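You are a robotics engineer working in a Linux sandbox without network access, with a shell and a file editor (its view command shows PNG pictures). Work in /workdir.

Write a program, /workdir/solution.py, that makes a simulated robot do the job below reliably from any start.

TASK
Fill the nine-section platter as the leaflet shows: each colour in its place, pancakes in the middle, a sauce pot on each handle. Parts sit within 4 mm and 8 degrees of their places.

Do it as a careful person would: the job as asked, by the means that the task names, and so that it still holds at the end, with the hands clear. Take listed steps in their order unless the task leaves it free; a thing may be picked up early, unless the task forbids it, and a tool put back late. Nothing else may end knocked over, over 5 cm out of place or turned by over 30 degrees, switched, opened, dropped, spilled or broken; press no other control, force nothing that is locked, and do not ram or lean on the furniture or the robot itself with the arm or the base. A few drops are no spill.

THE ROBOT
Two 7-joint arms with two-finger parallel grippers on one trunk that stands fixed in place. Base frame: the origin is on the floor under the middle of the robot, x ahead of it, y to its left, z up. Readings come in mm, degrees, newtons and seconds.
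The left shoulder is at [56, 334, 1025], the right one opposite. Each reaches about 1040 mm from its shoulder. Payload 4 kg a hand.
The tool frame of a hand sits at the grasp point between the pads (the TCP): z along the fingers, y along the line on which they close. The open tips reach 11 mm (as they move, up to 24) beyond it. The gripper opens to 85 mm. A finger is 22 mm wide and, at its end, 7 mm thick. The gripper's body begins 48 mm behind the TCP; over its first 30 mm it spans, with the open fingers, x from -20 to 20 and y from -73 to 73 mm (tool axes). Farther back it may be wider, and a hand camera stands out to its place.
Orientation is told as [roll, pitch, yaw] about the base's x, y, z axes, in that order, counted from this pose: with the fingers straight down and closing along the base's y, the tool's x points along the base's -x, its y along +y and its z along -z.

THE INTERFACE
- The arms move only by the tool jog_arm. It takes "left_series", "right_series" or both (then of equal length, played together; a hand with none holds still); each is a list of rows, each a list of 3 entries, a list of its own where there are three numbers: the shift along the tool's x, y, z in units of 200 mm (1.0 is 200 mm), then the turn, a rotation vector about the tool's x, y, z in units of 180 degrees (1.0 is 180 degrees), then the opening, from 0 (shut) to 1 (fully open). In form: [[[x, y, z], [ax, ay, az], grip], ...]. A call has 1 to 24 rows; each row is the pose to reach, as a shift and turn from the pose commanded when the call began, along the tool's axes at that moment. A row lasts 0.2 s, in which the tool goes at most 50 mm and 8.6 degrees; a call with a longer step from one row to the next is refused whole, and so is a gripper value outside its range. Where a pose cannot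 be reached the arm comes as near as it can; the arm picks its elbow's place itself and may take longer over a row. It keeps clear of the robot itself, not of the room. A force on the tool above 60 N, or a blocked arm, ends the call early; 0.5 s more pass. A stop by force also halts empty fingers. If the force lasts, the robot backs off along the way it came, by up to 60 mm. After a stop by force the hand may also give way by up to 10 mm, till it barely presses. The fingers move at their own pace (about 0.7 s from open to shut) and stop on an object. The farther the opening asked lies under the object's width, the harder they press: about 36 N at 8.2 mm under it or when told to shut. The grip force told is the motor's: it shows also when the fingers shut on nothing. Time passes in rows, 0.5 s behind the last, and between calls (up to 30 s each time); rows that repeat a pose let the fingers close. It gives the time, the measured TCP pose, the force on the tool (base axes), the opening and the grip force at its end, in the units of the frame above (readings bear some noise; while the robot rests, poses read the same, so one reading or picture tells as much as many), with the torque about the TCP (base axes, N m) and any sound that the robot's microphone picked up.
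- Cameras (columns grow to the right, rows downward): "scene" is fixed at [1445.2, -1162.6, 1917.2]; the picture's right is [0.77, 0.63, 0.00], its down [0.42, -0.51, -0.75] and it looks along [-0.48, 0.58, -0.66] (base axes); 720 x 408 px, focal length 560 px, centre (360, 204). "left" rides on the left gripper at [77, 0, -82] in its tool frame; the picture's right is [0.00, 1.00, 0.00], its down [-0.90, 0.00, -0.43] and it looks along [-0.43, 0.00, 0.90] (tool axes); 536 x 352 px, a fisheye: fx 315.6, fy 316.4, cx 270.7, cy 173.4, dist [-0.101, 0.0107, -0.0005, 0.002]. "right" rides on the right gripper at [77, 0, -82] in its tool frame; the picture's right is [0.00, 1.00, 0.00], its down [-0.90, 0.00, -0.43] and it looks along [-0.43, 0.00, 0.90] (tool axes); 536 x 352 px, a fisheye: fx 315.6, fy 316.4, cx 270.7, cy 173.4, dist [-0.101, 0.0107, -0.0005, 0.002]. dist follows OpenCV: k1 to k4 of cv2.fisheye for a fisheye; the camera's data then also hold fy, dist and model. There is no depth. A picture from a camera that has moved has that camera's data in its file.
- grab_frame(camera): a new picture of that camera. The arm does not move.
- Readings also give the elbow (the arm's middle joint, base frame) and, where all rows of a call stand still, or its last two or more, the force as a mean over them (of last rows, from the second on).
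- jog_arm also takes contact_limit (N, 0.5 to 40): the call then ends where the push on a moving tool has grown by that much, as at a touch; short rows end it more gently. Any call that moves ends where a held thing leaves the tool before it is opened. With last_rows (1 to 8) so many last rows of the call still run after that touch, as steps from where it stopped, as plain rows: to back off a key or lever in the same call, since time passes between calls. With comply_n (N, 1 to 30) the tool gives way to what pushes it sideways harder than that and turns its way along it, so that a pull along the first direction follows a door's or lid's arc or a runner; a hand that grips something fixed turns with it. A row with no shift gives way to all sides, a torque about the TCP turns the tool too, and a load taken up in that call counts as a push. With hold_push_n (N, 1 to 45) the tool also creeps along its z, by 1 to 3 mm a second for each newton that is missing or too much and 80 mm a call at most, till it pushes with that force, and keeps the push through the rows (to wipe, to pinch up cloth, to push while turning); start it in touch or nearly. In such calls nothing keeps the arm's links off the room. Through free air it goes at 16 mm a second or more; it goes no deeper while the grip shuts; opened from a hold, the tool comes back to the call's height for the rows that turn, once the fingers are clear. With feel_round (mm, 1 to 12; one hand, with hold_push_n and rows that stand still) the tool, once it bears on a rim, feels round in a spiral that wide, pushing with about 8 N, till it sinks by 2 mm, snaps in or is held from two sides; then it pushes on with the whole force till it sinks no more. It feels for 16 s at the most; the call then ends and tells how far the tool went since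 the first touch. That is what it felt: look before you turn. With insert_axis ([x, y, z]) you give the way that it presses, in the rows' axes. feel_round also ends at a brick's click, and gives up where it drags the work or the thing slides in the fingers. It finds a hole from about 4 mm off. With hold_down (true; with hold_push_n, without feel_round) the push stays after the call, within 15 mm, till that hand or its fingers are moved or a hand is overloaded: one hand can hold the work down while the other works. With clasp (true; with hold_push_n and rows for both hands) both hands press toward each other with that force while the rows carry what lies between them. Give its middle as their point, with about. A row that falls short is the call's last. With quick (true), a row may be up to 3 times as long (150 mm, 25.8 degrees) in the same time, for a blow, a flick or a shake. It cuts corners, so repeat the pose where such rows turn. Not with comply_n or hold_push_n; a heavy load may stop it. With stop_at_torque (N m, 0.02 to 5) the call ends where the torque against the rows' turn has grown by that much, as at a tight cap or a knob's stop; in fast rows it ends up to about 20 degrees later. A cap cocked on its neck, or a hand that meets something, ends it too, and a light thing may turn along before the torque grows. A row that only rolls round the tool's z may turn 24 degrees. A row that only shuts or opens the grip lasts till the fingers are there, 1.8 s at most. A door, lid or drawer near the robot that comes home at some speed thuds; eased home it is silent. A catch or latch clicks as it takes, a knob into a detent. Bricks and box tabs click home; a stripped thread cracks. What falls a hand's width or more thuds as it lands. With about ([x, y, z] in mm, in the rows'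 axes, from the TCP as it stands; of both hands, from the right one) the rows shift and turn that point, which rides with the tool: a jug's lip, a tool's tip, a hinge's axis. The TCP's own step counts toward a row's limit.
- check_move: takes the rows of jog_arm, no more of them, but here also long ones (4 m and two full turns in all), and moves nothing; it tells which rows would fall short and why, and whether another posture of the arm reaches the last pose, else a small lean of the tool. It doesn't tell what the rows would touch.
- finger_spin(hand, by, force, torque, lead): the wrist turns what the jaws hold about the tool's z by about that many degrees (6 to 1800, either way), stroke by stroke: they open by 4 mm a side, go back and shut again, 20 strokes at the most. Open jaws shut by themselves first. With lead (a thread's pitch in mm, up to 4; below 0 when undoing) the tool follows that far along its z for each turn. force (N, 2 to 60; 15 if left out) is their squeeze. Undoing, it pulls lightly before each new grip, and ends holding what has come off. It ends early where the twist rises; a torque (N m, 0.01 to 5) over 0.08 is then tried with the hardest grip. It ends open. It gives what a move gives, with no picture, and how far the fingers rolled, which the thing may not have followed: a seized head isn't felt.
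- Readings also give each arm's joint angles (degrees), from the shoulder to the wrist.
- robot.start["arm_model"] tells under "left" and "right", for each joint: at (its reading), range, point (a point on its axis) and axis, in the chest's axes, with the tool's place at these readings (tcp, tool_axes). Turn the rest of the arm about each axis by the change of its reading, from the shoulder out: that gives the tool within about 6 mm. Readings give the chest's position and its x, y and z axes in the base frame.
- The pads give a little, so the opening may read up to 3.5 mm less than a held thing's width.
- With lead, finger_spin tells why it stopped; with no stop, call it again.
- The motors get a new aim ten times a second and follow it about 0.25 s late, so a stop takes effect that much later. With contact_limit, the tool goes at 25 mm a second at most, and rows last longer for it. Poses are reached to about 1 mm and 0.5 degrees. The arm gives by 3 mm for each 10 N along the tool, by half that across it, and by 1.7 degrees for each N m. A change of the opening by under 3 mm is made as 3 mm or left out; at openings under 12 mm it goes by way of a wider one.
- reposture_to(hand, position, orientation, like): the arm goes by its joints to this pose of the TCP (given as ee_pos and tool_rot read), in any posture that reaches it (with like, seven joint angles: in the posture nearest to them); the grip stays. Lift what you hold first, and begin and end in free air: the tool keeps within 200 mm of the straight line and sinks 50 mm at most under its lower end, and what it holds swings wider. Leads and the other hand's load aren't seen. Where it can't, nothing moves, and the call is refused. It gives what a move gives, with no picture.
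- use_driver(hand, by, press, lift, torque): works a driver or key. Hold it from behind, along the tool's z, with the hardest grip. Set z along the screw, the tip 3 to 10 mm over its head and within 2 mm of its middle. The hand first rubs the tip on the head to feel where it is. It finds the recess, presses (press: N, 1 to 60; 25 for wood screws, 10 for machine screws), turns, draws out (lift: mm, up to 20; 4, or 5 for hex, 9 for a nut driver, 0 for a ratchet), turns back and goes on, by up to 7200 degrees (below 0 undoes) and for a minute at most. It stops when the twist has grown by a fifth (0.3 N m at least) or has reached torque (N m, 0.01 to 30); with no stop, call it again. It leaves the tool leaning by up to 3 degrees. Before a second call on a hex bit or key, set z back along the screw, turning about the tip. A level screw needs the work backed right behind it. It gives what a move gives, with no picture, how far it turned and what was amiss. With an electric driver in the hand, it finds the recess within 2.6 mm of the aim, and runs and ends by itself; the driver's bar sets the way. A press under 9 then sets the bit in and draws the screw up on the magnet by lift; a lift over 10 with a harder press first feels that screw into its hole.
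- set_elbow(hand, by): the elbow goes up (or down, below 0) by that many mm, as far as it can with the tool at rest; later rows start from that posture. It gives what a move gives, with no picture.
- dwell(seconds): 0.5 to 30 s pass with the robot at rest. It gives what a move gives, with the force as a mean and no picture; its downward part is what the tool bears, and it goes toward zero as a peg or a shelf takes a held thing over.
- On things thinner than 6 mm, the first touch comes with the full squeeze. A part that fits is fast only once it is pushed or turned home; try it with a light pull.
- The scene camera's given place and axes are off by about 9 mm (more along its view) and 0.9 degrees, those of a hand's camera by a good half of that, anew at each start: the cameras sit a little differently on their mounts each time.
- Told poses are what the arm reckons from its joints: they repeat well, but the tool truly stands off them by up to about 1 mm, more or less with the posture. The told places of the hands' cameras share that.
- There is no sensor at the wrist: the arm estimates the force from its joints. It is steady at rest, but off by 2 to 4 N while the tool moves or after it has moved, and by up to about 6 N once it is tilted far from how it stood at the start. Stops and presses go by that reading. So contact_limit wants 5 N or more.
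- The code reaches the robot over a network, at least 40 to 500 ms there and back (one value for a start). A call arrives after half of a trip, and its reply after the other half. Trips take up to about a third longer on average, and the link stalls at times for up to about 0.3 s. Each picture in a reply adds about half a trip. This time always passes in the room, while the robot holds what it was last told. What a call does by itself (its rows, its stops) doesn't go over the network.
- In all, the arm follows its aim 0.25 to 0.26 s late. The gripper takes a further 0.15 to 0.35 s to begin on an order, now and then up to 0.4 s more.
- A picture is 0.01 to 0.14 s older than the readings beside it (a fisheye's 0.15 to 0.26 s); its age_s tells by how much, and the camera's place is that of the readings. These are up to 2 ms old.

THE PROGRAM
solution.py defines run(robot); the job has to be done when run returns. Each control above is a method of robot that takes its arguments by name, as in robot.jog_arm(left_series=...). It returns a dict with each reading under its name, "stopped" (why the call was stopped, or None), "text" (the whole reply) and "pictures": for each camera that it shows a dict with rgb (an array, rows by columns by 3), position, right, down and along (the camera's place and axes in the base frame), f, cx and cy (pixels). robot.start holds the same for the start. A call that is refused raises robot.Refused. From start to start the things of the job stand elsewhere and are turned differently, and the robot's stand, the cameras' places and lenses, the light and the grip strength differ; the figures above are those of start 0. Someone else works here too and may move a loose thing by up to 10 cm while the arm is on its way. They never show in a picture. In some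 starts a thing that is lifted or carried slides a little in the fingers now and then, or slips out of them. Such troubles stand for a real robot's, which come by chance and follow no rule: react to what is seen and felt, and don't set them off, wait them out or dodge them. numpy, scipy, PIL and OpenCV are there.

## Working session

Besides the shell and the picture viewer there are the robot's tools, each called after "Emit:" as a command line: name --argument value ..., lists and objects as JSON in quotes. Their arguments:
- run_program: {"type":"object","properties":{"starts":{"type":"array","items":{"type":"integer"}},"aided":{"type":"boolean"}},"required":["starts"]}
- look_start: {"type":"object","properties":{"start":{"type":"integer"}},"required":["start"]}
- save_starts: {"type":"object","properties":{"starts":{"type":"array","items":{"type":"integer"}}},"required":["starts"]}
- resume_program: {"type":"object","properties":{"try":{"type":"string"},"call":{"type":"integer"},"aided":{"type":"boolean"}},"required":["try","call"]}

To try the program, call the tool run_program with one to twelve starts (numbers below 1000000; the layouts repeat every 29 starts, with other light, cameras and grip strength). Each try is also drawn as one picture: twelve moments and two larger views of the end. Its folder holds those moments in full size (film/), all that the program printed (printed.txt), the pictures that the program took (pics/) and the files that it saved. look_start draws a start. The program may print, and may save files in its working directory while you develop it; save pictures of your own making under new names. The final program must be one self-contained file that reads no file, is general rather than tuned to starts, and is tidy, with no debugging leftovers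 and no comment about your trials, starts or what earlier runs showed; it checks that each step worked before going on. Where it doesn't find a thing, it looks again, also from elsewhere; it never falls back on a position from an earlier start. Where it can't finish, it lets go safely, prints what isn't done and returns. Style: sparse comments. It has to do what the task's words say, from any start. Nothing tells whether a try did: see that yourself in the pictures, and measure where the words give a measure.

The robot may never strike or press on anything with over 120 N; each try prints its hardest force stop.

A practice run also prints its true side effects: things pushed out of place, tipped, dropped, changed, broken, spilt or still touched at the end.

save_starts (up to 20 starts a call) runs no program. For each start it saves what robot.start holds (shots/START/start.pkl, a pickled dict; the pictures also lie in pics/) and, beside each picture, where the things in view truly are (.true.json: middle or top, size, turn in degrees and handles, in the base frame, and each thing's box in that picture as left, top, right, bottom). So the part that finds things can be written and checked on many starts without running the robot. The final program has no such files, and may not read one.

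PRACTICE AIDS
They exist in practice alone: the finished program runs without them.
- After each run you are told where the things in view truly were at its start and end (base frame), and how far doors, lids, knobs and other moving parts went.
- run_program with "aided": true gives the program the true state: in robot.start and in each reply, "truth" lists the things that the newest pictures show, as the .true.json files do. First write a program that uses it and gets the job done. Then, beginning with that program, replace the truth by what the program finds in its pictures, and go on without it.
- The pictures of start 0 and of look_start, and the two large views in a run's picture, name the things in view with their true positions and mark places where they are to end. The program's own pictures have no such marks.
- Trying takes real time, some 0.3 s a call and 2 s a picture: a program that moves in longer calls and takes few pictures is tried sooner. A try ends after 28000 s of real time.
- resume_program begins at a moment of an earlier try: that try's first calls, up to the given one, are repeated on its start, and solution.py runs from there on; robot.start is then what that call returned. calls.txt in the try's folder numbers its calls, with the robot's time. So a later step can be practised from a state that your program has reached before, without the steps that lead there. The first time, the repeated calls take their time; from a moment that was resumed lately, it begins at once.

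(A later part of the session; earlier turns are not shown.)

```bash
cd /workdir && sed -n 1,420p dev/p4.py
```

```text
# ---------------------------------------------------------------- what is where

class Scene:
    """What is known of the counter and the things on it. A part whose pose is None has not been found."""

    def __init__(self):
        self.parts, self.platter = make_parts(), make_platter()
        self.ground, self.back = COUNTER_HEIGHT, np.inf
        self.places = self.leaflet = self.counter = None

    def bodies(self, *but):
        return [b for b in (self.platter, *self.parts.values()) if b.T is not None and b not in but]

    def near(self, T, distance, *but):
        return [b for b in self.bodies(*but) if apart(b.T, T) < distance + b.radius]

    def goal(self, part):
        return self.platter.T @ self.places[part.name]

    def is_at(self, part, T):
        error = inv(T) @ part.T
        turn = abs(wrap(yaw_of(error), part.symmetry)) if part.symmetry else 0
        return np.hypot(*error[:2, 3]) < 3.2 and abs(error[2, 3]) < 3.5 and turn < 5.5 and tilt_of(error) < 4.5

    def seated(self, part):
        return part.T is not None and self.is_at(part, self.goal(part))

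    def rides(self, part):
        """Whether the part stands on the platter."""
        return part.T is not None and not part.held and self.platter.distance([part.T[:3, 3] * (1, 1, 0) + (
            0, 0, self.platter.T[2, 3] + 2)])[0] < 0

    def set_platter(self, T):
        if self.platter.T is not None:
            for part in filter(self.rides, self.parts.values()):
                part.T = T @ inv(self.platter.T) @ part.T
        self.platter.T = T

    def room(self, tool, gap, *but):
        """The least distance between the hand and anything else."""
        points = apply(tool, hand_points(round(gap)))
        room = min(points[:, 2].min() - self.ground + 8, self.back - points[:, 0].max())
        for body in self.near(tool, 150, *but):
            low = points[(points[:, 2] < body.top() + 10) & (np.hypot(*(points - body.T[:3, 3]).T[:2]) < body.radius + 12)]
            if len(low):
                room = min(room, body.distance(low).min())
        if self.leaflet is not None and apart(self.leaflet.T, tool) < 450:
            room = min(room, self.leaflet.distance(points).min() - 2)
        return room

    def height_over(self, route, part):
        """How high the foot of a part has to be to pass along a route."""
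        steps = np.vstack([np.linspace(a[:2, 3], b[:2, 3], 30) for a, b in zip(route, route[1:])])
        tops = [b.top() for b in self.bodies(part)
                if np.linalg.norm(steps - b.T[:2, 3], axis=1).min() < b.radius + part.radius + 5]
        return max(tops + [self.ground + 22]) + 14

    def measure(self, body, view, spread, frame=None):
        """Fit a body about where it is thought to be; None unless it shows clearly and has its colour."""
        others = self.near(body.T, body.radius + 120, body)
        fit = Fit(body, [view], others, spread, frame)
        if fit.quality < QUALITY_LIMIT[body.kind] or fit.count < 0.12 * len(body.points):
            return None
        if body.kind == 'wedge':
            gaps = colour_gaps(view, body.at(fit.T), others, self.kin(body))
            if gaps and gaps[body.name] > min(gaps.values()) + 0.25:
                return None
        return fit

    def kin(self, body):
        return [b for b in (self.platter, *self.parts.values()) if b.kind == body.kind]

    def confirm(self, part, view, slack=3.0):
        """Update a part that is about where it was thought to be, standing or tilted."""
        level = self.measure(part, view, [slack, slack, 2.5, 0.4, 0.4, slack])
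        if level is None or level.quality < 0.7:
            tilted = self.measure(part, view, [slack, slack, 4, 5, 5, slack])
            if tilted and tilted.quality > (level.quality if level else 0.5) + 0.12:
                level = tilted
        if level:
            part.T = level.T
        return level is not None

    def confirm_platter(self, view, slack=2.0):
        fit = self.measure(self.platter, view, [slack, slack, 1.5, 0.15, 0.15, 0.5 * slack])
        if fit:
            self.set_platter(levelled(fit.T))
        return fit is not None

    def find_platter(self, views):
        riders = [p for p in self.parts.values() if self.platter.T is not None and self.rides(p)]
        found = sightings(views, [self.platter], self.bodies(self.platter, *riders), self.ground)
        if found:
            T = levelled(max(found, key=lambda s: s.quality).T)
            if self.platter.T is not None and abs(wrap(yaw_of(T) - yaw_of(self.platter.T))) > 90:
                T = T @ pose(yaw=180)
            self.set_platter(T)
        return bool(found)

    def find(self, parts, views):
        """Search the views for parts; gives those that were not found."""
        missing = list(parts)
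        for kind in ('wedge', 'centre', 'pot', 'stack'):
            wanted = [p for p in parts if p.kind == kind]
            if not wanted:
                continue
            known = self.bodies(*missing)
            found = [s for s in sightings(views, self.kin(wanted[0]), known, self.ground + 3)
                     if all(apart(s.T, b.T) > 30 for b in known if b is not self.platter)]
            cost = np.array([[s.gaps[p.name] + 1 - s.quality for s in found] for p in wanted]).reshape(len(wanted), -1)
            for i, k in zip(*linear_sum_assignment(np.minimum(cost, 1.2))):
                gaps = found[k].gaps
                if cost[i, k] < 1.2 and gaps[wanted[i].name] < min(gaps.values()) + 0.08:
                    wanted[i].T = found[k].T
                    missing.remove(wanted[i])
        self.back = max([b.T[0, 3] + 105 for b in self.bodies()] + [self.back if self.back < np.inf else 0])
        return missing

    def taken(self, *but):
        """The counter's map with the loose things where they are now."""
        taken = self.counter.taken.copy()
        for body in self.bodies(*but):
            taken |= self.counter.footprint(body, body.T, 2) > 0
        return taken

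    def free_spots(self, part):
        """Points on the bare counter with room for a hand, those near the part and the platter first."""
        room = cv2.distanceTransform((~self.taken(part)).astype(np.uint8), cv2.DIST_L2, 5) * Counter.CELL
        i, j = (np.array(np.nonzero(room[::12, ::12] > 62)) * 12)
        spots = np.c_[self.counter.xs[i], self.counter.ys[j], np.full(len(i), self.ground)]
        way = sum(np.linalg.norm(spots - b.T[:3, 3], axis=1) for b in (part, self.platter))
        return spots[np.argsort(way)]

    def platter_routes(self):
        """Shifts of the platter over the bare counter, the cost of each, and a function that gives a route."""
        counter, T, n = self.counter, self.platter.T, 61
        taken = self.taken(self.platter, *filter(self.rides, self.parts.values())).astype(np.float32)
        i, j = np.rint((T[:2, 3] - (counter.xs[0], counter.ys[0])) / counter.CELL).astype(int)
        overlap = 0
        for margin, weight in ((3, 0.5), (16, 0.01)):
            shape = np.pad(counter.footprint(self.platter, T, margin), 90)[i:i + 181, j:j + 181].astype(np.float32)
            overlap = overlap + weight * np.pad(cv2.filter2D(taken, -1, shape), 150, constant_values=1e4)
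        toll = 1 + np.maximum(overlap[i:i + 301:5, j:j + 301:5].ravel(), 0)
        cells = np.stack(np.unravel_index(np.arange(n * n), (n, n)), 1) - n // 2
        a, b = cKDTree(cells).query_pairs(2.3, output_type='ndarray').T
        length = 10 * np.linalg.norm(cells[a] - cells[b], axis=1)
        graph = csr_matrix((length * (toll[a] + toll[b]) / 2, (a, b)), (n * n, n * n))
        cost, before = dijkstra(graph, False, n * n // 2, return_predecessors=True)

        def route(k):
            chain = [k]
            while before[chain[-1]] >= 0:
                chain.append(before[chain[-1]])
            return cv2.approxPolyDP(10 * cells[chain[::-1]].astype(np.float32), 5, False)[1:, 0]

        return 10.0 * cells, cost, route


# ---------------------------------------------------------------- the job

class Job:
    HOVER, TRIES = 65.0, 7
    SURVEY = {'right': [(680, -270), (665, -80), (520, -90)], 'left': [(520, 210), (665, 110), (690, 320), (670, 520)]}
    WAY_IN = {'wedge': [[(5, 0, 38)], [(5, 0, 20.5)], [(-1.5, 0, 20.5), (-1.5, 0, 0.7)], [(0.8, 0, -0.2)]],
              'centre': [[(0, 0, 38)], [(0, 0, -0.5)]], 'stack': [[(0, 0, 19)], [(0, 0, 0.2)]],
              'pot': [[(0, 0, 15)], [(0, 0, -0.5)]]}

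    def __init__(self, robot):
        self.right, self.left = self.arms = Arm(robot, 'right'), Arm(robot, 'left')
        self.scene, self.home, self.slid = Scene(), None, False
        self.tries = collections.Counter()

    # ---- getting about

    def route(self, arm, start, end):
        """Poses that lead from start to end, round the leaflet if need be."""
        def turned(T, p):
            return arm.eased(hand_pose(p, yaw_of(T @ DOWN), yaw_and_lean(T @ DOWN)[1]))

        middle = (start[:3, 3] + end[:3, 3]) / 2
        routes = [[end]]
        for p in (middle, middle + (-60, 90, 0), (470, middle[1], middle[2]), middle + (-60, -90, 0)):
            routes.append([turned(start, p), turned(end, p), end])
        least = min(10, *(self.scene.room(T, arm.opening, *self.scene.bodies()) - 1.5 for T in (start, end)))
        rooms = []
        for route in routes:
            poses = [T for a, b in zip([start] + route, route) for T in arm.path(a, b, 25)]
            if all(arm.can_turn(T) for T in route[:-1]):
                rooms.append((min(self.scene.room(T, arm.opening, *self.scene.bodies()) for T in poses), route))
                if rooms[-1][0] >= least:
                    return route
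        room, route = max(rooms, key=lambda option: option[0])
        if room < 0:
            raise Trouble('there is no free way for the hand')
        return route

    def travel(self, arm, target):
        """Take an empty hand to a pose above everything."""
        for other in self.arms:
            if other is not arm and other.off(other.rest) > 20:
                other.move(*self.route(other, other.tool, other.rest))
        arm.lift_elbow()
        arm.move(*self.route(arm, arm.tool, target))

    def rise(self, arm):
        """Up and away from what the fingers are round."""
        height = max(self.scene.ground + 110 - arm.tool[2, 3], 0)
        if height > 5:
            arm.move(arm.eased(raised(arm.tool, min(height, 22))), arm.eased(raised(arm.tool, height)))

    def nearest_arm(self, T):
        return min(self.arms, key=lambda arm: np.linalg.norm(T[:2, 3] - arm.shoulder[:2]))

    def views_of(self, T, arm=None, height=170, twists=(180, 90, 270)):
        """Pictures from above a place, each with the hand turned another way."""
        arm = arm or self.nearest_arm(T)
        out = T[:3, 3] - arm.shoulder
        azimuth, distance = np.degrees(np.arctan2(out[1], out[0])), np.clip(np.hypot(*out[:2]), 380, 660)
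        p = arm.shoulder * (1, 1, 0) + distance * heading(azimuth) + (0, 0, self.scene.ground + height)
        arm.opening = 85.0
        for twist in twists:
            poses = (arm.eased(hand_pose(p + by, azimuth + twist)) for by in ((0, 0, 0), (-30, 50, 0), (-90, 90, 0)))
            tool = next((tool for tool in poses if self.scene.room(tool, 85) > 8), None)
            if tool is not None:
                self.travel(arm, tool)
                yield arm.look()

    # ---- looking round

    def read_leaflet(self):
        for arm, y in ((self.right, -650), (self.right, -480), (self.right, -790), (self.right, -250),
                       (self.left, 150), (self.left, 420), (self.left, 680)):
            self.travel(arm, hand_pose((425, y, self.scene.ground + 285), 0 if arm.can_turn(
                hand_pose((425, y, 0), 0)) else 30, (0, -45, 0)))
            leaflet = Leaflet(arm.look(), self.scene.ground)
            self.scene.places = leaflet.layout() if leaflet.quality > 0.75 else None
            if self.scene.places:
                self.scene.leaflet = leaflet.obstacle()
                return leaflet.view
        raise Trouble('the leaflet could not be read')

    def sweep(self, yaw, shift=0):
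        views = []
        for arm in self.arms:
            arm.opening = 85.0
            for x, y in self.SURVEY[arm.side]:
                tool = hand_pose((x + shift, y, self.scene.ground + 190), yaw)
                if self.scene.room(tool, 85) > 8:
                    self.travel(arm, tool)
                    views.append(arm.look())
        return views

    def tune(self, arm):
        """Calibrate an arm's camera over the platter; gives the pictures."""
        for height in (130, 170):
            views = list(self.views_of(self.scene.platter.T, arm, height, (270, 180, 90)))
            T = calibrate(arm, views, self.scene.platter)
            if T is not None:
                self.scene.set_platter(T)
                arm.tuned_afar = apart(views[0].tool, T) > 60
                return views
            self.scene.find_platter(views)
        raise Trouble(f'the {arm.side} camera could not be calibrated')

    def survey(self):
        scene = self.scene
        leaflet_view = self.read_leaflet()
        views = []
        for yaw, shift in ((180, 0), (120, -40), (240, -80)):
            views += self.sweep(yaw, shift)
            for arm in self.arms:
                arm.white = np.median([view.background() for view in views if view.arm is arm], 0)
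            if scene.find_platter(views):
                break
        else:
            raise Trouble('the platter was not found')
        views += self.tune(self.left) + self.tune(self.right)
        self.home, scene.ground = scene.platter.T, scene.platter.T[2, 3]
        scene.leaflet = Leaflet(leaflet_view, scene.ground).obstacle()
        scene.counter = Counter(views, scene.ground, scene.platter)
        missing = scene.find(list(scene.parts.values()), views)
        for yaw, shift in ((240, -20), (120, -60)):
            if missing:
                missing = scene.find(missing, self.sweep(yaw, shift))

    def search(self, part):
        """Look for a part round where it was, then all over the counter."""
        scene = self.scene
        for view in self.views_of(part.T) if part.T is not None else ():
            if scene.confirm(part, view) or not scene.find([part], [view]):
                return
        for yaw, shift in ((180, 0), (120, -70), (240, -30)):
            if not scene.find([part], self.sweep(yaw, shift)):
                return
        part.T = None
        raise Trouble(f'{part.name}: not found')

    def search_platter(self):
        scene = self.scene
        for view in self.views_of(scene.platter.T, height=190):
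            if scene.confirm_platter(view) or (scene.find_platter([view]) and scene.confirm_platter(view)):
                return
        if not scene.find_platter(self.sweep(180)):
            raise Trouble('the platter was not found')

    def inspect(self):
        """Measure every part on the platter anew."""
        scene = self.scene
        self.search_platter()
        unseen = list(filter(scene.rides, scene.parts.values()))
        for view in self.views_of(scene.platter.T, height=150, twists=(180, 90, 270, 135)):
            if scene.confirm_platter(view):
                unseen = [part for part in unseen if not (scene.confirm(part, view, 1.5) and scene.seated(part))]
            if not unseen:
                break
        for part in filter(scene.seated, unseen):
            self.search(part)

    # ---- planning

    def stance(self, arm, part, grasp, poses, gap, seat=False):
        """The cost of holding the part at the best of `poses`, and that pose. To seat it, the hand can't lean."""
        options = []
        for T in poses:
            tool = T @ grasp.T
            spare = arm.spare(raised(tool, 48)) if seat else min(arm.spare(tool) + 12, arm.spare(raised(tool, 70)) + 28)
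            if spare > 0 and arm.can_turn(tool):
                options.append((0.3 * max(0, 40 - spare) + ((arm.twist(tool) - 180) / 90) ** 4, T))
        best = (np.inf, None)
        for strain, T in sorted(options, key=lambda option: option[0]):
            if strain < best[0]:
                tool = arm.eased(T @ grasp.T)
                room = min(self.scene.room(raised(tool, dz), gap, part) for dz in (0, self.HOVER))
                if room > (0 if seat else 1.2) and strain + 2 * max(0, 7 - room) < best[0]:
                    best = (strain + 2 * max(0, 7 - room), T)
        return best

    def holds(self, part, poses, seat=False):
        """(cost, arm, grasp, pose) for each way to hold the part at one of `poses`, the best first."""
        found = []
        for arm, grasp in itertools.product(self.arms, grasps(part)):
            if grasp.exact or not seat:
                cost, T = self.stance(arm, part, grasp, poses, grasp.loose if seat else grasp.wide, seat)
                if T is not None:
                    found.append((cost + grasp.cost, arm, grasp, T))
        return sorted(found, key=lambda hold: hold[0])

    def spot_for(self, part, arm, grasp, endings):
        """A pose on the bare counter that the grasp can bring the part to, and one of `endings` take it from."""
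        for spot in self.scene.free_spots(part)[:150]:
            for yaw in range(0, 360, 30):
                T = pose(spot, yaw)
                if (abs(arm.twist(T @ grasp.T) - 180) < 130 and self.stance(arm, part, grasp, [T], grasp.wide, True)[0] < 8
                        and (not endings or any(self.stance(a, part, g, equivalents(part, T), g.wide)[0] < 8
                                                for _, a, g, _ in endings[:4]))):
                    return T
        return None

    def plan(self, part):
        """Arm, grasp, the part's pose, and its place in the platter's frame or else a spot to take it anew from."""
        picks = self.holds(part, equivalents(part, part.T))
        endings = self.holds(part, equivalents(part, self.scene.goal(part)), seat=True)
        direct = [(a + b, arm, grasp, start, end) for a, arm, grasp, start in picks
                  for b, other, same, end in endings if other is arm and same is grasp]
        if direct:
            _, arm, grasp, start, end = min(direct, key=lambda option: option[0])
            return arm, grasp, start, inv(self.scene.platter.T) @ end, None
        for _, arm, grasp, start in picks[:6] if endings else ():
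            spot = self.spot_for(part, arm, grasp, endings)
            if spot is not None:
                return arm, grasp, start, None, spot
        raise Trouble(f'{part.name}: no way to take it to its place')

    # ---- handling parts

    def take(self, arm, part, grasp):
        """Grip a part; False if it has to be planned anew."""
        scene, planned = self.scene, part.T
        arm.opening = grasp.wide
        self.travel(arm, arm.eased(raised(planned @ grasp.T, self.HOVER)))
        view = arm.look()
        if not scene.confirm(part, view):
            if scene.rides(part):
                self.search_platter()
            if scene.find([part], [view]):
                self.search(part)
            return False
        scene.find([b for b in scene.near(part.T, 70, part, scene.platter)
                    if not scene.rides(b) and not scene.confirm(b, view)], [view])
        tool = arm.eased(part.T @ grasp.T, 3)
        if apart(planned, part.T) > 15 or scene.room(tool, grasp.wide, part) < 0.5:
            return False
        arm.move(arm.eased(shifted(tool, 28 * part.T[:3, 2])), within=1.5)
        if arm.feel(tool) > 2.5:
            raise Trouble(f'{part.name}: the fingers met something')
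        if not scene.confirm(part, arm.look(), 1.5):
            raise Trouble(f'{part.name}: not between the fingers')
        tool = arm.eased(part.T @ grasp.T, 3)
        if arm.off(tool) > 0.8:
            arm.feel(tool)
        arm.grip(grasp.shut)
        part.held, part.grip = True, inv(part.T) @ arm.tool
        if abs(arm.gap - grasp.width) > 4.5:
            part.held = False
            raise Trouble(f'{part.name}: the grip missed')
        return True

    def carry(self, arm, part, grasp, to):
        """Bring a held part above a pose and measure how it sits in the fingers; gives the picture."""
        scene, end = self.scene, to @ part.grip
        try:
            low = shifted(end, (0, 0, arm.tool[2, 3] - end[2, 3]))
            route = self.route(arm, raised(arm.tool, 45), raised(low, 45))
            foot = scene.height_over([arm.tool] + route, part)
            up = arm.eased(raised(arm.tool, max(0, foot - 2 * part.T[2, 3] + part.top() - part.height)))
            if arm.off(up) > 4 and arm.feel(up, force=15) > 4:
                raise Trouble(f'{part.name}: it did not come up')
            arm.move(*self.route(arm, arm.tool, arm.eased(raised(end, foot - to[2, 3]))))
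```

```bash
cd /workdir && sed -n '421,$p' dev/p4.py; cat dev/dbg.py; cat dev/mk.sh
```

```text
        finally:
            part.T = arm.tool @ inv(part.grip)
            part.held = arm.gap > grasp.shut + 1.5 or (part.kind == 'stack' and arm.squeeze > 1)
        view = arm.look()
        fits = [scene.measure(part, view, spread, arm.tool)
                for spread in ([1.5, 0.7, 1.5, 0.7, 0.7, 0.9], [3.5, 1.0, 5, 1, 6, 1.5])]
        fit = fits[1] if fits[1] and (not fits[0] or fits[1].quality > fits[0].quality + 0.06) else fits[0]
        if fit is None or not part.held:
            raise Trouble(f'{part.name}: it is not in the fingers as it was')
        part.T, part.grip = fit.T, inv(fit.T) @ arm.tool
        return view

    def let_go(self, arm, part, grasp):
        part.T, part.held = arm.tool @ inv(part.grip), False
        arm.grip(max(grasp.loose, arm.gap + 6))
        self.rise(arm)

    def set_down(self, arm, part, grasp, spot):
        self.carry(arm, part, grasp, spot)
        arm.move(arm.eased(raised(spot @ part.grip, 10)))
        arm.feel(arm.eased(raised(spot @ part.grip, 0 if part.kind == 'stack' else -3)), force=6)
        self.let_go(arm, part, grasp)
        part.T = pose((*part.T[:2, 3], spot[2, 3]), yaw_of(part.T))

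    def insert(self, arm, part, grasp, place):
        """Lower a held part into its place on the platter."""
        scene, way = self.scene, self.WAY_IN[part.kind]
        for _ in range(4):
            aim = scene.platter.T @ place @ pose(way[0][0]) 
            if arm.spare(aim @ part.grip) < -4 or not arm.can_turn(aim @ part.grip):
                raise Trouble(f'{part.name}: its place is out of reach')
            view = self.carry(arm, part, grasp, aim)
            if not scene.confirm_platter(view) and not (scene.find_platter([view]) and scene.confirm_platter(view)):
                raise Trouble('the platter is not where it was')
            goal = scene.platter.T @ place
            if apart(goal @ pose(way[0][0]), part.T) > 6:
                continue
            if scene.room(goal @ part.grip, grasp.loose, part) < -0.8:
                raise Trouble(f'{part.name}: it sits askew in the fingers')
            legs = [[goal @ pose(offset) @ part.grip for offset in leg] for leg in way]
            arm.move(legs[0][0], within=0.6)
            if all(arm.feel(*leg) < 2.5 for leg in legs[1:]):
                self.let_go(arm, part, grasp)
                part.T = pose((*part.T[:2, 3], goal[2, 3]), yaw_of(part.T))
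                view = arm.look()
                if not (scene.confirm_platter(view) and scene.confirm(part, view, 1.5)):
                    self.inspect()
                return
            part.T = arm.tool @ inv(part.grip)
        raise Trouble(f'{part.name}: it did not go in')

    def transfer(self, part):
        """Take a part one step on: to its place, or to where it can be gripped better."""
        scene = self.scene
        if part.T is None:
            self.search(part)
        self.fetch_platter()
        arm, grasp, part.T, place, spot = self.plan(part)
        try:
            if self.take(arm, part, grasp):
                if spot is None:
                    self.insert(arm, part, grasp, place)
                else:
                    self.set_down(arm, part, grasp, spot)
        except Trouble:
            self.recover(arm, part, grasp)
            raise

    def recover(self, arm, part, grasp):
        """Put down what the hand still holds, free the hand and look at the platter."""
        scene = self.scene
        try:
            if part.held:
                part.T = arm.tool @ inv(part.grip)
                spot = self.spot_for(part, arm, grasp, [])
                if spot is not None:
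                    self.set_down(arm, part, grasp, spot)
        finally:
            if part.held:
                arm.feel(raised(arm.tool, scene.ground - 3 - (arm.tool @ inv(part.grip))[2, 3]), force=6)
                self.let_go(arm, part, grasp)
            arm.grip(max(arm.opening, grasp.loose))
            self.rise(arm)
        self.search_platter()

    # ---- sliding the platter

    def fetch_platter(self):
        """Slide the platter to where the arms reach the empty places, if they don't as it stands."""
        scene = self.scene
        empty = not any(map(scene.rides, scene.parts.values()))
        todo = [part for part in scene.parts.values() if part.T is not None and not scene.seated(part)]

        def bother(T, shifts, margin):
            total = np.zeros(len(shifts))
            for part in todo:
                tool = T @ scene.places[part.name] @ pose((0, 0, part.height + 56)) @ DOWN
                spare = {arm: arm.REACH - np.linalg.norm(arm.stretch(tool) + np.c_[shifts, 0 * shifts[:, 0]], axis=1)
                         + (40 if part.kind == 'pot' else 0) for arm in self.arms}
                total += 150 * (spare[self.nearest_arm(part.T)] < margin) + 3000 * (np.maximum(*spare.values()) < margin)
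            return total

        turns = [scene.platter.T @ pose(yaw=yaw) for yaw in (0, 180)[:1 + empty]]
        here = [bother(T, np.zeros((1, 2)), 5)[0] for T in turns]
        scene.platter.T = turns[np.argmin(here)]
        if min(here) < (1 if empty else 400):
            return
        shifts, cost, route = scene.platter_routes()
        totals = np.array([cost + bother(T, shifts, 18) for T in turns])
        turn, k = np.unravel_index(totals.argmin(), totals.shape)
        if totals.min() < min(here) and shifts[k].any():
            scene.platter.T = turns[turn]
            self.slide_platter([shifted(turns[turn], (*by, 0)) for by in route(k)])
            for arm in self.arms:
                if arm.tuned_afar and empty:
                    self.tune(arm)

    def return_platter(self):
        scene = self.scene
        shifts, cost, route = scene.platter_routes()
        k = np.argmin(cost + 6 * np.linalg.norm(scene.platter.T[:2, 3] + shifts - self.home[:2, 3], axis=1))
        yaw = yaw_of(scene.platter.T) + wrap(yaw_of(self.home) - yaw_of(scene.platter.T), 180)
        if shifts[k].any():
            self.slide_platter([pose(scene.platter.T[:3, 3] + (*by, 0), yaw) for by in route(k)])

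    def slide_platter(self, route):
        """Grip a handle by its edges and slide the platter through some poses."""
        scene, start, options = self.scene, self.scene.platter.T, []
        for arm, end, yaw, lean in itertools.product(self.arms, (0, 180), (0, 180), (0, 8, -8)):
            grip = (pose(yaw=end) @ pose((130, 0, 1.0 + 0.12 * abs(lean)), yaw) @ pose(turn=(0, lean, 0)) @ DOWN
                    @ pose((0, 0, -finger_tip(60))))
            tools = [T @ grip for T in [start] + route]
            spare = min(arm.spare(tool) for tool in tools)
            if spare > 3 and all(arm.can_turn(tool) and abs(arm.twist(tool) - arm.twist(tools[0])) < 90 for tool in tools):
                room = min(scene.room(raised(tool, 10), 72, *filter(scene.rides, scene.parts.values()), scene.platter)
                           for tool in tools)
                options.append((abs(lean) + 0.3 * max(0, 40 - spare) + 3 * max(0, 10 - room)
                                + ((arm.twist(tools[0]) - 180) / 90) ** 4, arm, grip))
        if not options:
            raise Trouble('no handle of the platter is within reach')
        _, arm, grip = min(options, key=lambda option: option[0])
        arm.opening = 72.0
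        self.travel(arm, arm.eased(raised(start @ grip, 95)))
        if not scene.confirm_platter(arm.look(), 3):
            self.search_platter()
            raise Trouble('the platter was not where it had been')
        try:
            arm.move(arm.eased(raised(scene.platter.T @ grip, 25)), within=1.5)
            if arm.feel(scene.platter.T @ grip) > 3:
                raise Trouble('the fingers met something beside the handle')
            arm.grip(48)
            if not 50 < arm.gap < 63:
                raise Trouble('the grip missed the handle')
            self.slid, grip = True, inv(scene.platter.T) @ arm.tool
            for T in route:
                short = arm.feel(raised(T @ grip, 0.6), force=18)
                scene.set_platter(pose((*(arm.tool @ inv(grip))[:2, 3], start[2, 3]), yaw_of(arm.tool @ inv(grip))))
                if short > 8:
                    raise Trouble('the platter met something')
        finally:
            arm.grip(72)
            self.rise(arm)
            if not scene.confirm_platter(arm.look(), 5):
                self.search_platter()

    # ---- all of it

    def next_part(self):
        """The colours first, the nearest of them ahead, then the middle, then the sauces."""
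        scene = self.scene
        for kind in ('wedge', 'centre', 'stack', 'pot'):
            waiting = [part for part in scene.parts.values()
                       if part.kind == kind and not scene.seated(part) and self.tries[part.name] < self.TRIES]
            if waiting and (kind != 'stack' or scene.seated(scene.parts[CENTRE])):
                return min(waiting, key=lambda part: (np.inf, 0) if part.T is None else (
                    self.nearest_arm(part.T) is self.left, apart(part.T, scene.platter.T)))
        return None

    def astray(self):
        T = self.scene.platter.T
        return self.slid and (apart(T, self.home) > 25 or abs(wrap(yaw_of(T) - yaw_of(self.home), 180)) > 12)

    def fill(self):
        checked = True
        while True:
            part = self.next_part()
            try:
                if not checked and (part is None or part.kind == 'centre'):
                    checked = True
                    self.inspect()
                elif part is not None:
                    self.tries[part.name] += 1
                    checked = False
                    self.transfer(part)
                elif self.astray() and self.tries['platter'] < 4:
                    self.tries['platter'] += 1
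                    checked = False
                    self.return_platter()
                else:
                    return
            except Trouble as trouble:
                print(trouble)

    def finish(self):
        for arm in self.arms:
            try:
                self.rise(arm)
                arm.opening = 85.0
                arm.move(*self.route(arm, arm.tool, arm.rest))
            except Trouble as trouble:
                print(trouble)
        scene = self.scene
        undone = [name for name, part in scene.parts.items() if scene.places is None or not scene.seated(part)]
        if undone:
            print('Not in place:', ', '.join(undone))
        if self.astray():
            print('The platter is not back where it stood.')
        if not undone:
            print('The platter is filled.')


def run(robot):
    job = Job(robot)
    try:
        for arm in job.arms:
            arm.unfold()
        job.survey()
        job.fill()
    except Trouble as trouble:
        print(trouble)
    job.finish()


# ======== development logging (not part of the final program)
import pickle as _pk, time as _time, traceback as _tb
np.set_printoptions(precision=1, suppress=True, linewidth=200)
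_LOG = {'views': [], 'fits': []}; _F = open('trace.txt', 'w'); _N = [0, 0.0]
def _t(*a): print('%3d %5.0f' % tuple(_N), *a, file=_F, flush=True)
def _p(T): return 'None' if T is None else '(%.1f %.1f %.1f|%.1f t%.1f)' % (*T[:3, 3], yaw_of(T), tilt_of(T))
def _wrap(cls, name, after=None, before=None):
    f = getattr(cls, name)
    def g(self, *a, **k):
        if before: before(self, *a, **k)
        r = f(self, *a, **k)
        if after: after(r, self, *a, **k)
        return r
    setattr(cls, name, g)
_read = Arm.read
def _r(self, reply): _read(self, reply); self.force = reply[self.side + '_ft_force']; _N[1] = reply['time_s']; self.text = reply.get('text', '')
Arm.read = _r
def _call(r, self, control, **k):
    _N[0] += 1
    snd = [l for l in self.text.split('\n') if 'sound' in l.lower()]
    _t('   ', self.side[0], control[:3], k.get('contact_limit', ''), _p(self.tool @ DOWN), 'gap', self.gap, self.squeeze, 'F', self.force, 'j3', self.joints[2], 'j7', self.joints[6], r or '', *snd)
_wrap(Arm, 'call', _call)
def _look(v, self):
    _N[0] += 1; v.n = _N[0]; _t('    look', self.side[0], v.n)
    _LOG['views'].append(dict(n=v.n, side=self.side, tool=v.tool, gap=v.gap, focal=v.focal, centre=v.centre, lens=v.lens))
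_wrap(Arm, 'look', _look)
_fit = Fit.__init__; _LAST = [None]
def _f(self, *a, **k): _fit(self, *a, **k); _LAST[0] = self
Fit.__init__ = _f
def _meas(r, self, body, view, spread, frame=None):
    f = _LAST[0]; d = inv(body.T) @ f.T
    _t('      fit', body.name, 'HELD' if body.held else '', 'OK' if r else 'FAIL', 'q%.2f n%d' % (f.quality, f.count), 'd', d[:3, 3], rotvec(d), _p(f.T))
    _LOG['fits'].append(dict(n=view.n, name=body.name, T0=body.T, T=f.T, spread=spread, frame=frame, q=f.quality, count=f.count, ok=bool(r), held=body.held, mount=view.arm.mount, white=view.arm.white, others={b.name: b.T for b in self.bodies(body)}))
_wrap(Scene, 'measure', _meas)
_wrap(Scene, 'find', lambda r, s, parts, views: parts and _t('  find', [(p.name, _p(p.T)) for p in parts if p not in r], 'MISSING', [p.name for p in r]))
_wrap(Scene, 'find_platter', lambda r, s, views: _t('  find_platter', r, _p(s.platter.T)))
_wrap(Job, 'tune', lambda r, s, arm: (_LOG.__setitem__(arm.side, (arm.mount, arm.white)), _t('  tuned', arm.side, arm.mount[:3, 3] - CAMERA_MOUNT[:3, 3], rotvec(arm.mount @ inv(CAMERA_MOUNT)), _p(s.scene.platter.T))))
_wrap(Job, 'plan', lambda r, s, part: _t('PLAN', part.name, r[0].side, 'exact' if r[1].exact else 'rough', _p(r[1].T @ DOWN), 'from', _p(r[2]), 'spot', _p(r[4]), 'cpu %.0f' % _time.process_time()))
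_wrap(Job, 'slide_platter', None, lambda s, route: _t('SLIDE', _p(s.scene.platter.T), [_p(T) for T in route]))
for _n in ('inspect', 'search', 'search_platter', 'recover', 'set_down'):
    _wrap(Job, _n, None, lambda s, *a, _n=_n: _t(_n.upper()))
def _err(s, part):
    if part.T is None: return 'None'
    e = inv(s.scene.goal(part)) @ part.T
    return '%s %s %.1f' % (part.name[:9], e[:3, 3], wrap(yaw_of(e), part.symmetry) if part.symmetry else 0)
_wrap(Job, 'insert', lambda r, s, arm, part, *a: _t('PLACED', _err(s, part), s.scene.seated(part)))
_wrap(Job, 'inspect', lambda r, s: _t('INSPECTED', [_err(s, p) for p in s.scene.parts.values() if s.scene.rides(p)]))
def _tr(self, *a): Exception.__init__(self, *a); _t('TROUBLE', *a)
Trouble.__init__ = _tr
_run = run
def run(robot):
    try: _run(robot)
    except Exception: _t(_tb.format_exc()); print(_tb.format_exc())
    finally: _t('END cpu %.0f' % _time.process_time()); _pk.dump(_LOG, open('log.pkl', 'wb'))
#!/bin/sh
cd /workdir; cat dev/p1.py dev/p2.py dev/p3.py dev/p4.py > solution.py
[ "$1" = final ] || cat dev/dbg.py >> solution.py
python3 -m py_compile solution.py && (python3 -m pyflakes solution.py 2>/dev/null; wc -l solution.py)
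```

```bash
cd /workdir && grep -n -E "PLAN|PLACED|TROUBLE|INSPECTED|SLIDE|stopped|END" runs/008_start116/trace.txt | cut -c1-230
```

```text
40: 35    95 SLIDE (607.0 65.0 849.9|8.8 t0.0) ['(607.0 55.0 849.9|8.8 t0.0)', '(567.0 15.0 849.9|8.8 t0.0)']
53: 45   123 PLAN beef right exact (0.0 0.0 40.3|90.0 t0.0) from (652.4 -220.0 852.3|0.4 t0.0) spot None cpu 11
87: 65   158 PLACED beef [ 1.1 -0.5  0.2] 0.1 True
88: 65   158 PLAN red cabbage right exact (0.0 0.0 40.3|90.0 t0.0) from (738.5 -220.0 854.0|0.5 t0.1) spot None cpu 12
121: 85   192 PLACED red cabba [1.2 0.1 0.5] 0.1 True
122: 85   192 PLAN egg yolk right exact (0.0 0.0 40.3|90.0 t0.0) from (652.9 -315.2 853.7|0.8 t0.1) spot None cpu 12
149:102   224 TROUBLE egg yolk: it did not come up
157:106   232     r jog 6 (440.4 116.0 897.5|120.1 t1.3) gap 56.4 20.2 F [1.9, -1.2, 0.2] j3 18.5 j7 -98.9 stopped in row 5 (right hand): the force on the tool changed by as much as was asked; the commanded pose now lies on the ro
166:112   246 PLAN cucumber right exact (0.0 0.0 40.3|90.0 t0.0) from (738.6 -315.1 854.4|-177.7 t0.0) spot None cpu 13
197:133   286 PLACED cucumber [ 0.9 -0.3  0. ] -0.1 True
198:133   286 PLAN mushroom right exact (0.0 0.0 40.3|-90.0 t0.0) from (652.8 -409.4 854.2|-3.9 t0.0) spot None cpu 14
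225:151   317 PLACED mushroom [0.8 0.5 1.5] 0.1 True
226:151   317 PLAN red pepper right exact (0.0 0.0 40.3|-90.0 t0.0) from (738.7 -409.7 854.0|3.5 t0.1) spot None cpu 14
244:161   336 TROUBLE the platter is not where it was
252:165   343     r jog 6 (536.4 -148.7 890.7|-90.0 t1.3) gap 56.8 19.5 F [1.6, 0.0, -1.3] j3 1.6 j7 71.6 stopped in row 5 (right hand): the force on the tool changed by as much as was asked; the commanded pose now lies on the row
262:172   360 PLAN red pepper right exact (0.0 0.0 40.3|-90.0 t0.0) from (536.0 -147.7 849.9|0.1 t0.0) spot None cpu 15
276:183   381     r jog 15 (536.2 -148.8 920.9|-90.0 t1.9) gap 51.7 0.1 F [-0.8, -1.5, -1.7] j3 1.1 j7 71.6 stopped in row 5 (right hand): the held thing left the tool; the commanded pose is now the measured one
277:183   381 TROUBLE red pepper: it did not come up
287:189   396 PLAN red pepper right exact (0.0 0.0 40.3|-90.0 t0.0) from (535.7 -147.2 880.6|0.2 t1.7) spot None cpu 15
296:194   408 PLAN red pepper right exact (0.0 0.0 40.3|-90.0 t0.0) from (542.6 -137.6 850.5|0.3 t0.0) spot None cpu 16
312:203   424 TROUBLE the platter is not where it was
320:207   432     r jog 6 (536.4 -148.2 891.3|-90.2 t0.9) gap 56.4 19.2 F [1.9, -1.8, -1.2] j3 2.7 j7 69.5 stopped in row 5 (right hand): the force on the tool changed by as much as was asked; the commanded pose now lies on the ro
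330:214   447 PLAN red pepper right exact (0.0 0.0 40.3|-90.0 t0.0) from (535.9 -148.0 849.9|0.1 t0.0) spot None cpu 16
350:227   474 TROUBLE the platter is not where it was
357:230   480     r jog  (538.4 -148.1 903.8|-90.4 t1.3) gap 51.7 0.6 F [-0.3, -1.8, 1.6] j3 2.7 j7 68.9 stopped in row 5 (right hand): the held thing left the tool; the commanded pose is now the measured one
358:230   480 TROUBLE the right arm did not arrive: stopped in row 5 (right hand): the held thing left the tool; the commanded pose is now the measured one
359:231   481     r jog 6 (539.5 -147.7 903.7|-90.4 t1.3) gap 51.7 0.3 F [-1.2, -1.1, 0.3] j3 2.5 j7 68.8 stopped in row 3 (right hand): the force on the tool changed by as much as was asked; the commanded pose now lies on the row
363:234   486 PLAN red pepper right exact (0.0 0.0 40.3|-90.0 t0.0) from (539.6 -146.9 864.2|0.0 t0.9) spot None cpu 17
369:236   488 PLAN red pepper right exact (0.0 0.0 40.3|-90.0 t0.0) from (543.6 -168.7 850.8|8.2 t0.1) spot None cpu 17
385:245   504 TROUBLE the platter is not where it was
393:249   512     r jog 6 (536.8 -148.2 891.2|-89.9 t0.7) gap 56.8 20.2 F [2.0, -2.1, -1.2] j3 2.3 j7 69.8 stopped in row 5 (right hand): the force on the tool changed by as much as was asked; the commanded pose now lies on the ro
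403:256   527 PLAN egg yolk left exact (0.0 0.0 40.3|90.0 t0.0) from (439.6 116.1 849.9|30.0 t0.0) spot None cpu 18
432:275   560 PLACED egg yolk [0.7 0.5 0.8] 0.2 True
433:275   560 PLAN carrot left exact (0.0 0.0 40.3|90.0 t0.0) from (649.8 475.0 853.1|-178.1 t0.1) spot None cpu 18
443:279   568 PLAN carrot left exact (0.0 0.0 40.3|90.0 t0.0) from (649.3 474.5 851.4|-177.8 t0.1) spot None cpu 19
453:283   575 PLAN carrot left exact (0.0 0.0 40.3|90.0 t0.0) from (649.2 474.7 850.6|-177.7 t0.1) spot None cpu 19
463:287   583 PLAN carrot left exact (0.0 0.0 40.3|90.0 t0.0) from (649.2 474.7 850.3|-177.9 t0.1) spot None cpu 19
473:291   591 PLAN carrot left exact (0.0 0.0 40.3|90.0 t0.0) from (648.9 474.3 850.4|-177.8 t0.2) spot None cpu 20
483:295   598 PLAN carrot left exact (0.0 0.0 40.3|90.0 t0.0) from (649.2 474.5 850.1|-177.8 t0.2) spot None cpu 20
493:299   606 PLAN carrot left exact (0.0 0.0 40.3|90.0 t0.0) from (649.1 474.7 850.2|-177.8 t0.2) spot None cpu 21
503:303   614 PLAN egg white left exact (0.0 0.0 40.3|-90.0 t0.0) from (735.8 474.7 853.3|179.1 t0.0) spot None cpu 21
526:318   645 TROUBLE egg white: it did not come up
533:320   649 TROUBLE egg white: it is not in the fingers as it was
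534:321   653     l jog 6 (441.4 -98.4 894.0|30.2 t0.3) gap 56.4 20.0 F [-0.6, 0.9, 1.4] j3 -32.5 j7 84.5 stopped in row 9 (left hand): the force on the tool changed by as much as was asked; the commanded pose now lies on the row'
538:324   658 PLAN egg white left exact (0.0 0.0 40.3|-90.0 t0.0) from (441.0 -99.4 851.5|120.3 t0.2) spot None cpu 22
562:340   686 TROUBLE egg white: it did not come up
570:343   692 TROUBLE egg white: it is not in the fingers as it was
571:344   696     l jog 6 (440.8 -99.9 896.9|30.0 t0.9) gap 56.4 19.8 F [-0.4, -0.6, 0.2] j3 -11.9 j7 94.7 stopped in row 9 (left hand): the force on the tool changed by as much as was asked; the commanded pose now lies on the row
575:347   701 PLAN egg white left exact (0.0 0.0 40.3|-90.0 t0.0) from (440.6 -99.8 852.6|120.0 t0.3) spot None cpu 22
585:352   707 TROUBLE egg white: not between the fingers
593:356   715 PLAN egg white left exact (0.0 0.0 40.3|-90.0 t0.0) from (441.3 -99.9 851.8|119.9 t0.3) spot None cpu 23
603:361   724 TROUBLE egg white: not between the fingers
611:365   732 PLAN egg white left exact (0.0 0.0 40.3|-90.0 t0.0) from (441.2 -99.5 851.0|119.8 t0.4) spot None cpu 23
621:370   741 TROUBLE egg white: not between the fingers
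629:374   749 PLAN egg white left exact (0.0 0.0 40.3|-90.0 t0.0) from (441.3 -99.6 850.5|120.1 t0.4) spot None cpu 23
671:402   796 PLACED egg white [0.5 0.2 0.5] 0.3 True
690:406   801 INSPECTED ['beef [ 0.9 -1.1  0.1] -0.2', 'egg yolk [0.1 0.9 0.2] 0.2', 'cucumber [ 0.6 -0.1 -0.1] -0.1', 'red cabba [ 1.  -1.  -0.1] -0.1', 'mushroom [ 1.  -0.2  2. ] 0.1', 'egg white [-0.1  0.1  0.9] 0.1']
691:406   801 PLAN eight-sided dish left exact (1.3 0.0 56.4|0.0 t5.0) from (741.9 279.2 854.0|-180.0 t0.0) spot None cpu 25
707:415   817 TROUBLE eight-sided dish: it is not in the fingers as it was
716:420   828     l jog 6 (441.8 116.3 907.1|30.3 t5.1) gap 58.3 22.0 F [-0.3, 0.3, -0.3] j3 -15.7 j7 118.2 stopped in row 5 (left hand): the force on the tool changed by as much as was asked; the commanded pose now lies on the ro
742:429   840 INSPECTED ['beef [ 0.9 -1.2 -0.1] -0.2', 'egg yolk [0.1 1.  0.1] 0.1', 'cucumber [ 0.6 -0.1 -0. ] -0.1', 'red cabba [ 0.9 -1.2  0.3] 0.1', 'mushroom [ 0.9 -0.2  2.6] -0.0', 'egg white [-0.3  0.2  1.2] 0.0']
743:429   840 PLAN eight-sided dish left exact (0.0 0.0 55.5|0.0 t0.0) from (440.6 115.8 849.9|165.1 t0.0) spot None cpu 26
767:445   868 PLACED eight-sid [0.  0.6 1. ] -0.1 True
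768:445   868 PLAN pancakes left exact (0.0 0.0 39.2|0.0 t0.0) from (706.8 348.0 853.5|-180.0 t0.0) spot None cpu 26
795:462   897 PLACED pancakes [-0.4 -0.7 -0.5] 0.0 True
796:462   897 PLAN mustard left exact (0.0 0.0 38.4|0.0 t0.0) from (637.2 307.2 851.4|-180.0 t0.0) spot None cpu 27
814:472   914 TROUBLE the platter is not where it was
822:476   923     l jog 6 (440.3 -99.6 888.7|29.7 t0.4) gap 41.2 19.8 F [-0.6, -0.2, 1.5] j3 -18.0 j7 92.8 stopped in row 5 (left hand): the force on the tool changed by as much as was asked; the commanded pose now lies on the row
830:481   932 PLAN mustard right exact (0.0 0.0 38.4|0.0 t0.0) from (439.7 -99.9 849.9|-150.4 t0.0) spot None cpu 28
851:496   960     r jog 7.0 (445.9 -2.9 893.2|-156.4 t0.5) gap 41.2 19.7 F [0.9, -1.3, 0.9] j3 9.2 j7 -11.0 stopped in row 5 (right hand): the force on the tool changed by as much as was asked; the commanded pose now lies on the r
880:504   974 INSPECTED ['beef [ 0.2 -1.7 -1.3] -0.1', 'egg yolk [ 0.   1.  -0.1] 0.1', 'cucumber [ 0.6 -0.1 -0. ] -0.1', 'red cabba [ 0.8 -1.4  0.3] 0.1', 'mushroom [ 1.  -0.3  3.1] -0.1', 'egg white [-0.3  0.4  1.1] 0.0', 'eight
881:504   974 PLACED mustard [ 0.3 -0.2 -0.4] 0.0 True
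882:504   974 PLAN soy left exact (3.8 0.0 40.2|0.0 t12.0) from (640.1 377.5 852.8|-180.0 t0.0) spot None cpu 28
901:514   992 TROUBLE the platter is not where it was
917:523  1007 PLAN soy left exact (3.8 0.0 40.2|0.0 t12.0) from (728.9 139.5 849.9|165.0 t0.0) spot None cpu 29
934:533  1022 TROUBLE the platter is not where it was
950:542  1037 PLAN soy left exact (3.8 0.0 40.2|0.0 t12.0) from (728.5 139.9 849.9|164.6 t0.0) spot None cpu 29
966:551  1051 TROUBLE the platter is not where it was
982:560  1066 PLAN soy left exact (3.8 0.0 40.2|0.0 t12.0) from (729.2 140.2 849.9|165.3 t0.0) spot None cpu 30
998:569  1081 TROUBLE the platter is not where it was
1014:578  1096 PLAN soy left exact (3.8 0.0 40.2|0.0 t12.0) from (728.7 139.1 849.9|164.9 t0.0) spot None cpu 30
1031:588  1111 TROUBLE the platter is not where it was
1047:597  1126 PLAN soy left exact (3.8 0.0 40.2|0.0 t12.0) from (727.6 139.8 849.9|164.7 t0.0) spot None cpu 31
1064:607  1141 TROUBLE the platter is not where it was
1080:616  1156 PLAN soy left exact (3.8 0.0 40.2|0.0 t12.0) from (728.4 140.4 849.9|165.1 t0.0) spot None cpu 31
1096:625  1170 TROUBLE the platter is not where it was
1104:629  1177     l jog 6 (726.6 143.5 890.7|120.1 t11.8) gap 41.2 18.7 F [-0.8, -0.3, 0.4] j3 -14.8 j7 45.0 stopped in row 5 (left hand): the force on the tool changed by as much as was asked; the commanded pose now lies on the 
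1138:640  1193 INSPECTED ['beef [ 0.4 -2.  -0.7] -0.2', 'egg yolk [-0.3  0.5 -0.9] 0.2', 'cucumber [ 0.8 -0.1  0.5] -0.1', 'red cabba [ 0.9 -1.2  0.8] 0.0', 'mushroom [ 0.2 -0.7  1.8] -0.0', 'egg white [-0.4  0.   1.9] -0.1', 'eig
1139:640  1193 SLIDE (566.7 15.0 849.5|8.4 t0.0) ['(606.7 55.0 849.5|8.8 t0.0)', '(606.7 65.0 849.5|8.8 t0.0)']
1150:647  1212 TROUBLE the platter was not where it had been
1172:651  1216 INSPECTED ['beef [ 0.4 -1.6 -1.4] -0.0', 'egg yolk [-0.9  0.3 -1.3] 0.2', 'cucumber [ 0.5 -0.   0.1] -0.0', 'red cabba [ 0.7 -1.3  0.6] 0.2', 'mushroom [ 0.9 -0.2  2.8] -0.1', 'egg white [-0.5  0.4  1.7] 0.1', 'eigh
1173:651  1216 SLIDE (566.7 15.2 849.7|8.4 t0.0) ['(606.7 55.2 849.7|8.8 t0.0)', '(606.7 65.2 849.7|8.8 t0.0)']
1184:658  1235 TROUBLE the platter was not where it had been
1207:662  1239 INSPECTED ['beef [ 0.5 -1.9 -1.2] -0.1', 'egg yolk [-1.1  0.  -0.6] 0.2', 'cucumber [ 0.7 -0.2  0.5] -0.1', 'red cabba [ 0.5 -1.5  1.3] 0.2', 'mushroom [ 0.9 -0.4  3.5] -0.2', 'egg white [-0.4  0.3  1.8] -0.0', 'eig
1208:662  1239 SLIDE (566.9 15.2 849.3|8.5 t0.0) ['(606.9 55.2 849.3|8.8 t0.0)', '(606.9 65.2 849.3|8.8 t0.0)']
1219:669  1258 TROUBLE the platter was not where it had been
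1246:675  1266 INSPECTED ['beef [ 0.4 -1.9 -1.1] -0.1', 'egg yolk [-1.5 -0.1 -0.1] 0.2', 'cucumber [ 0.6 -0.2  0.5] -0.1', 'red cabba [ 0.6 -1.5  1.5] 0.1', 'mushroom [ 0.1 -0.7  1.8] -0.0', 'egg white [-0.5  0.3  1.9] 0.0', 'eigh
1247:675  1266 SLIDE (567.0 14.9 849.6|8.5 t0.0) ['(607.0 54.9 849.6|8.8 t0.0)', '(607.0 64.9 849.6|8.8 t0.0)']
1258:682  1286 TROUBLE the platter was not where it had been
1281:686  1290 INSPECTED ['beef [ 0.5 -2.  -1.1] -0.2', 'egg yolk [-1.8 -0.1  0.2] 0.2', 'cucumber [ 0.6 -0.2  0.6] -0.1', 'red cabba [ 0.5 -1.5  1.7] 0.2', 'mushroom [ 0.7 -0.3  3. ] -0.2', 'egg white [-0.6  0.2  2.2] -0.1', 'eig
1284:688  1296 END cpu 36
```

```bash
cd /workdir && cat dev/tl.py dev/mg.py; ls runs/008_start116 | head -20; ls runs/008_start116/pics | wc -l
```

```text
# offline helpers
import sys,pickle,glob,time; sys.path.insert(0,'/workdir/dev')
from mg import grid
class FakeArm:
    def __init__(s,side): s.side=side; s.mount=CAMERA_MOUNT.copy(); s.white=np.array(LIGHT,float)
NAMES={'lacquer platter':'platter','eight-sided dish':CENTRE,'pancake stack':PANCAKES,'mustard pot':'mustard','soy sauce pot':'soy','leaflet':'leaflet',**{k+' dish':k for k in FOODS}}
def true_pose(t):
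    n=NAMES[t['name']]; return pose((*t['centre'][:2],t['foot_top_z'][0]),t['yaw']+(90 if n in FOODS else 0))
def load(path):
    L=pickle.load(open(path,'rb')); arms={h:FakeArm(h) for h in ('left','right')}; V=[]; T={}
    for r in L:
        h=r['cam']; a=r['all']; tool=np.eye(4); tool[:3,:3]=Rotation.from_euler('xyz',a[h+'_tool_rot'],degrees=True).as_matrix(); tool[:3,3]=a[h+'_ee_pos']
        v=View(arms[h],r['pictures'][h],tool@DOWN,a[h+'_finger_gap']); v.tag=r['tag']; v.truth={NAMES[t['name']]:true_pose(t) for t in r['truth'] if t['name'] in NAMES}; V.append(v)
        for k,p in v.truth.items(): T.setdefault(k,p)
    return arms,V,T
def draw(v,fits,s=1.5):
    im=cv2.resize(v.rgb[...,::-1].astype(np.uint8),None,fx=s,fy=s,interpolation=cv2.INTER_CUBIC)
    for f in fits:
        if f.count<12: continue
        for e,(o,st) in zip(f.edges,f.matches):
            if e.view is v:
                m=e.moves(f.T); q=e.uv+e.across*m[:,None]
                for a,ok in zip(q,st/(1+(o-m)**4)): cv2.circle(im,tuple(np.round((a+.5)*s-.5).astype(int)),1,(0,255,0) if ok>.5 else (255,0,255),-1)
    return im
RUNS=sorted(glob.glob('/workdir/runs/00[67]_*/log.pkl'))
np.set_printoptions(precision=2,suppress=True,linewidth=200)
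import sys, cv2, numpy as np
def grid(ims, cols, out):
    h=max(i.shape[0] for i in ims); w=max(i.shape[1] for i in ims)
    ims=[np.pad(i,((0,h-i.shape[0]),(0,w-i.shape[1]),(0,0))) for i in ims]
    while len(ims)%cols: ims.append(np.zeros_like(ims[0]))
    cv2.imwrite(out,np.vstack([np.hstack(ims[i:i+cols]) for i in range(0,len(ims),cols)]))
if __name__=='__main__':
    grid([cv2.imread(f) for f in sys.argv[3:]], int(sys.argv[2]), sys.argv[1])
calls.txt
film
film.png
log.pkl
pics
printed.txt
solution.py
trace.txt
374
```

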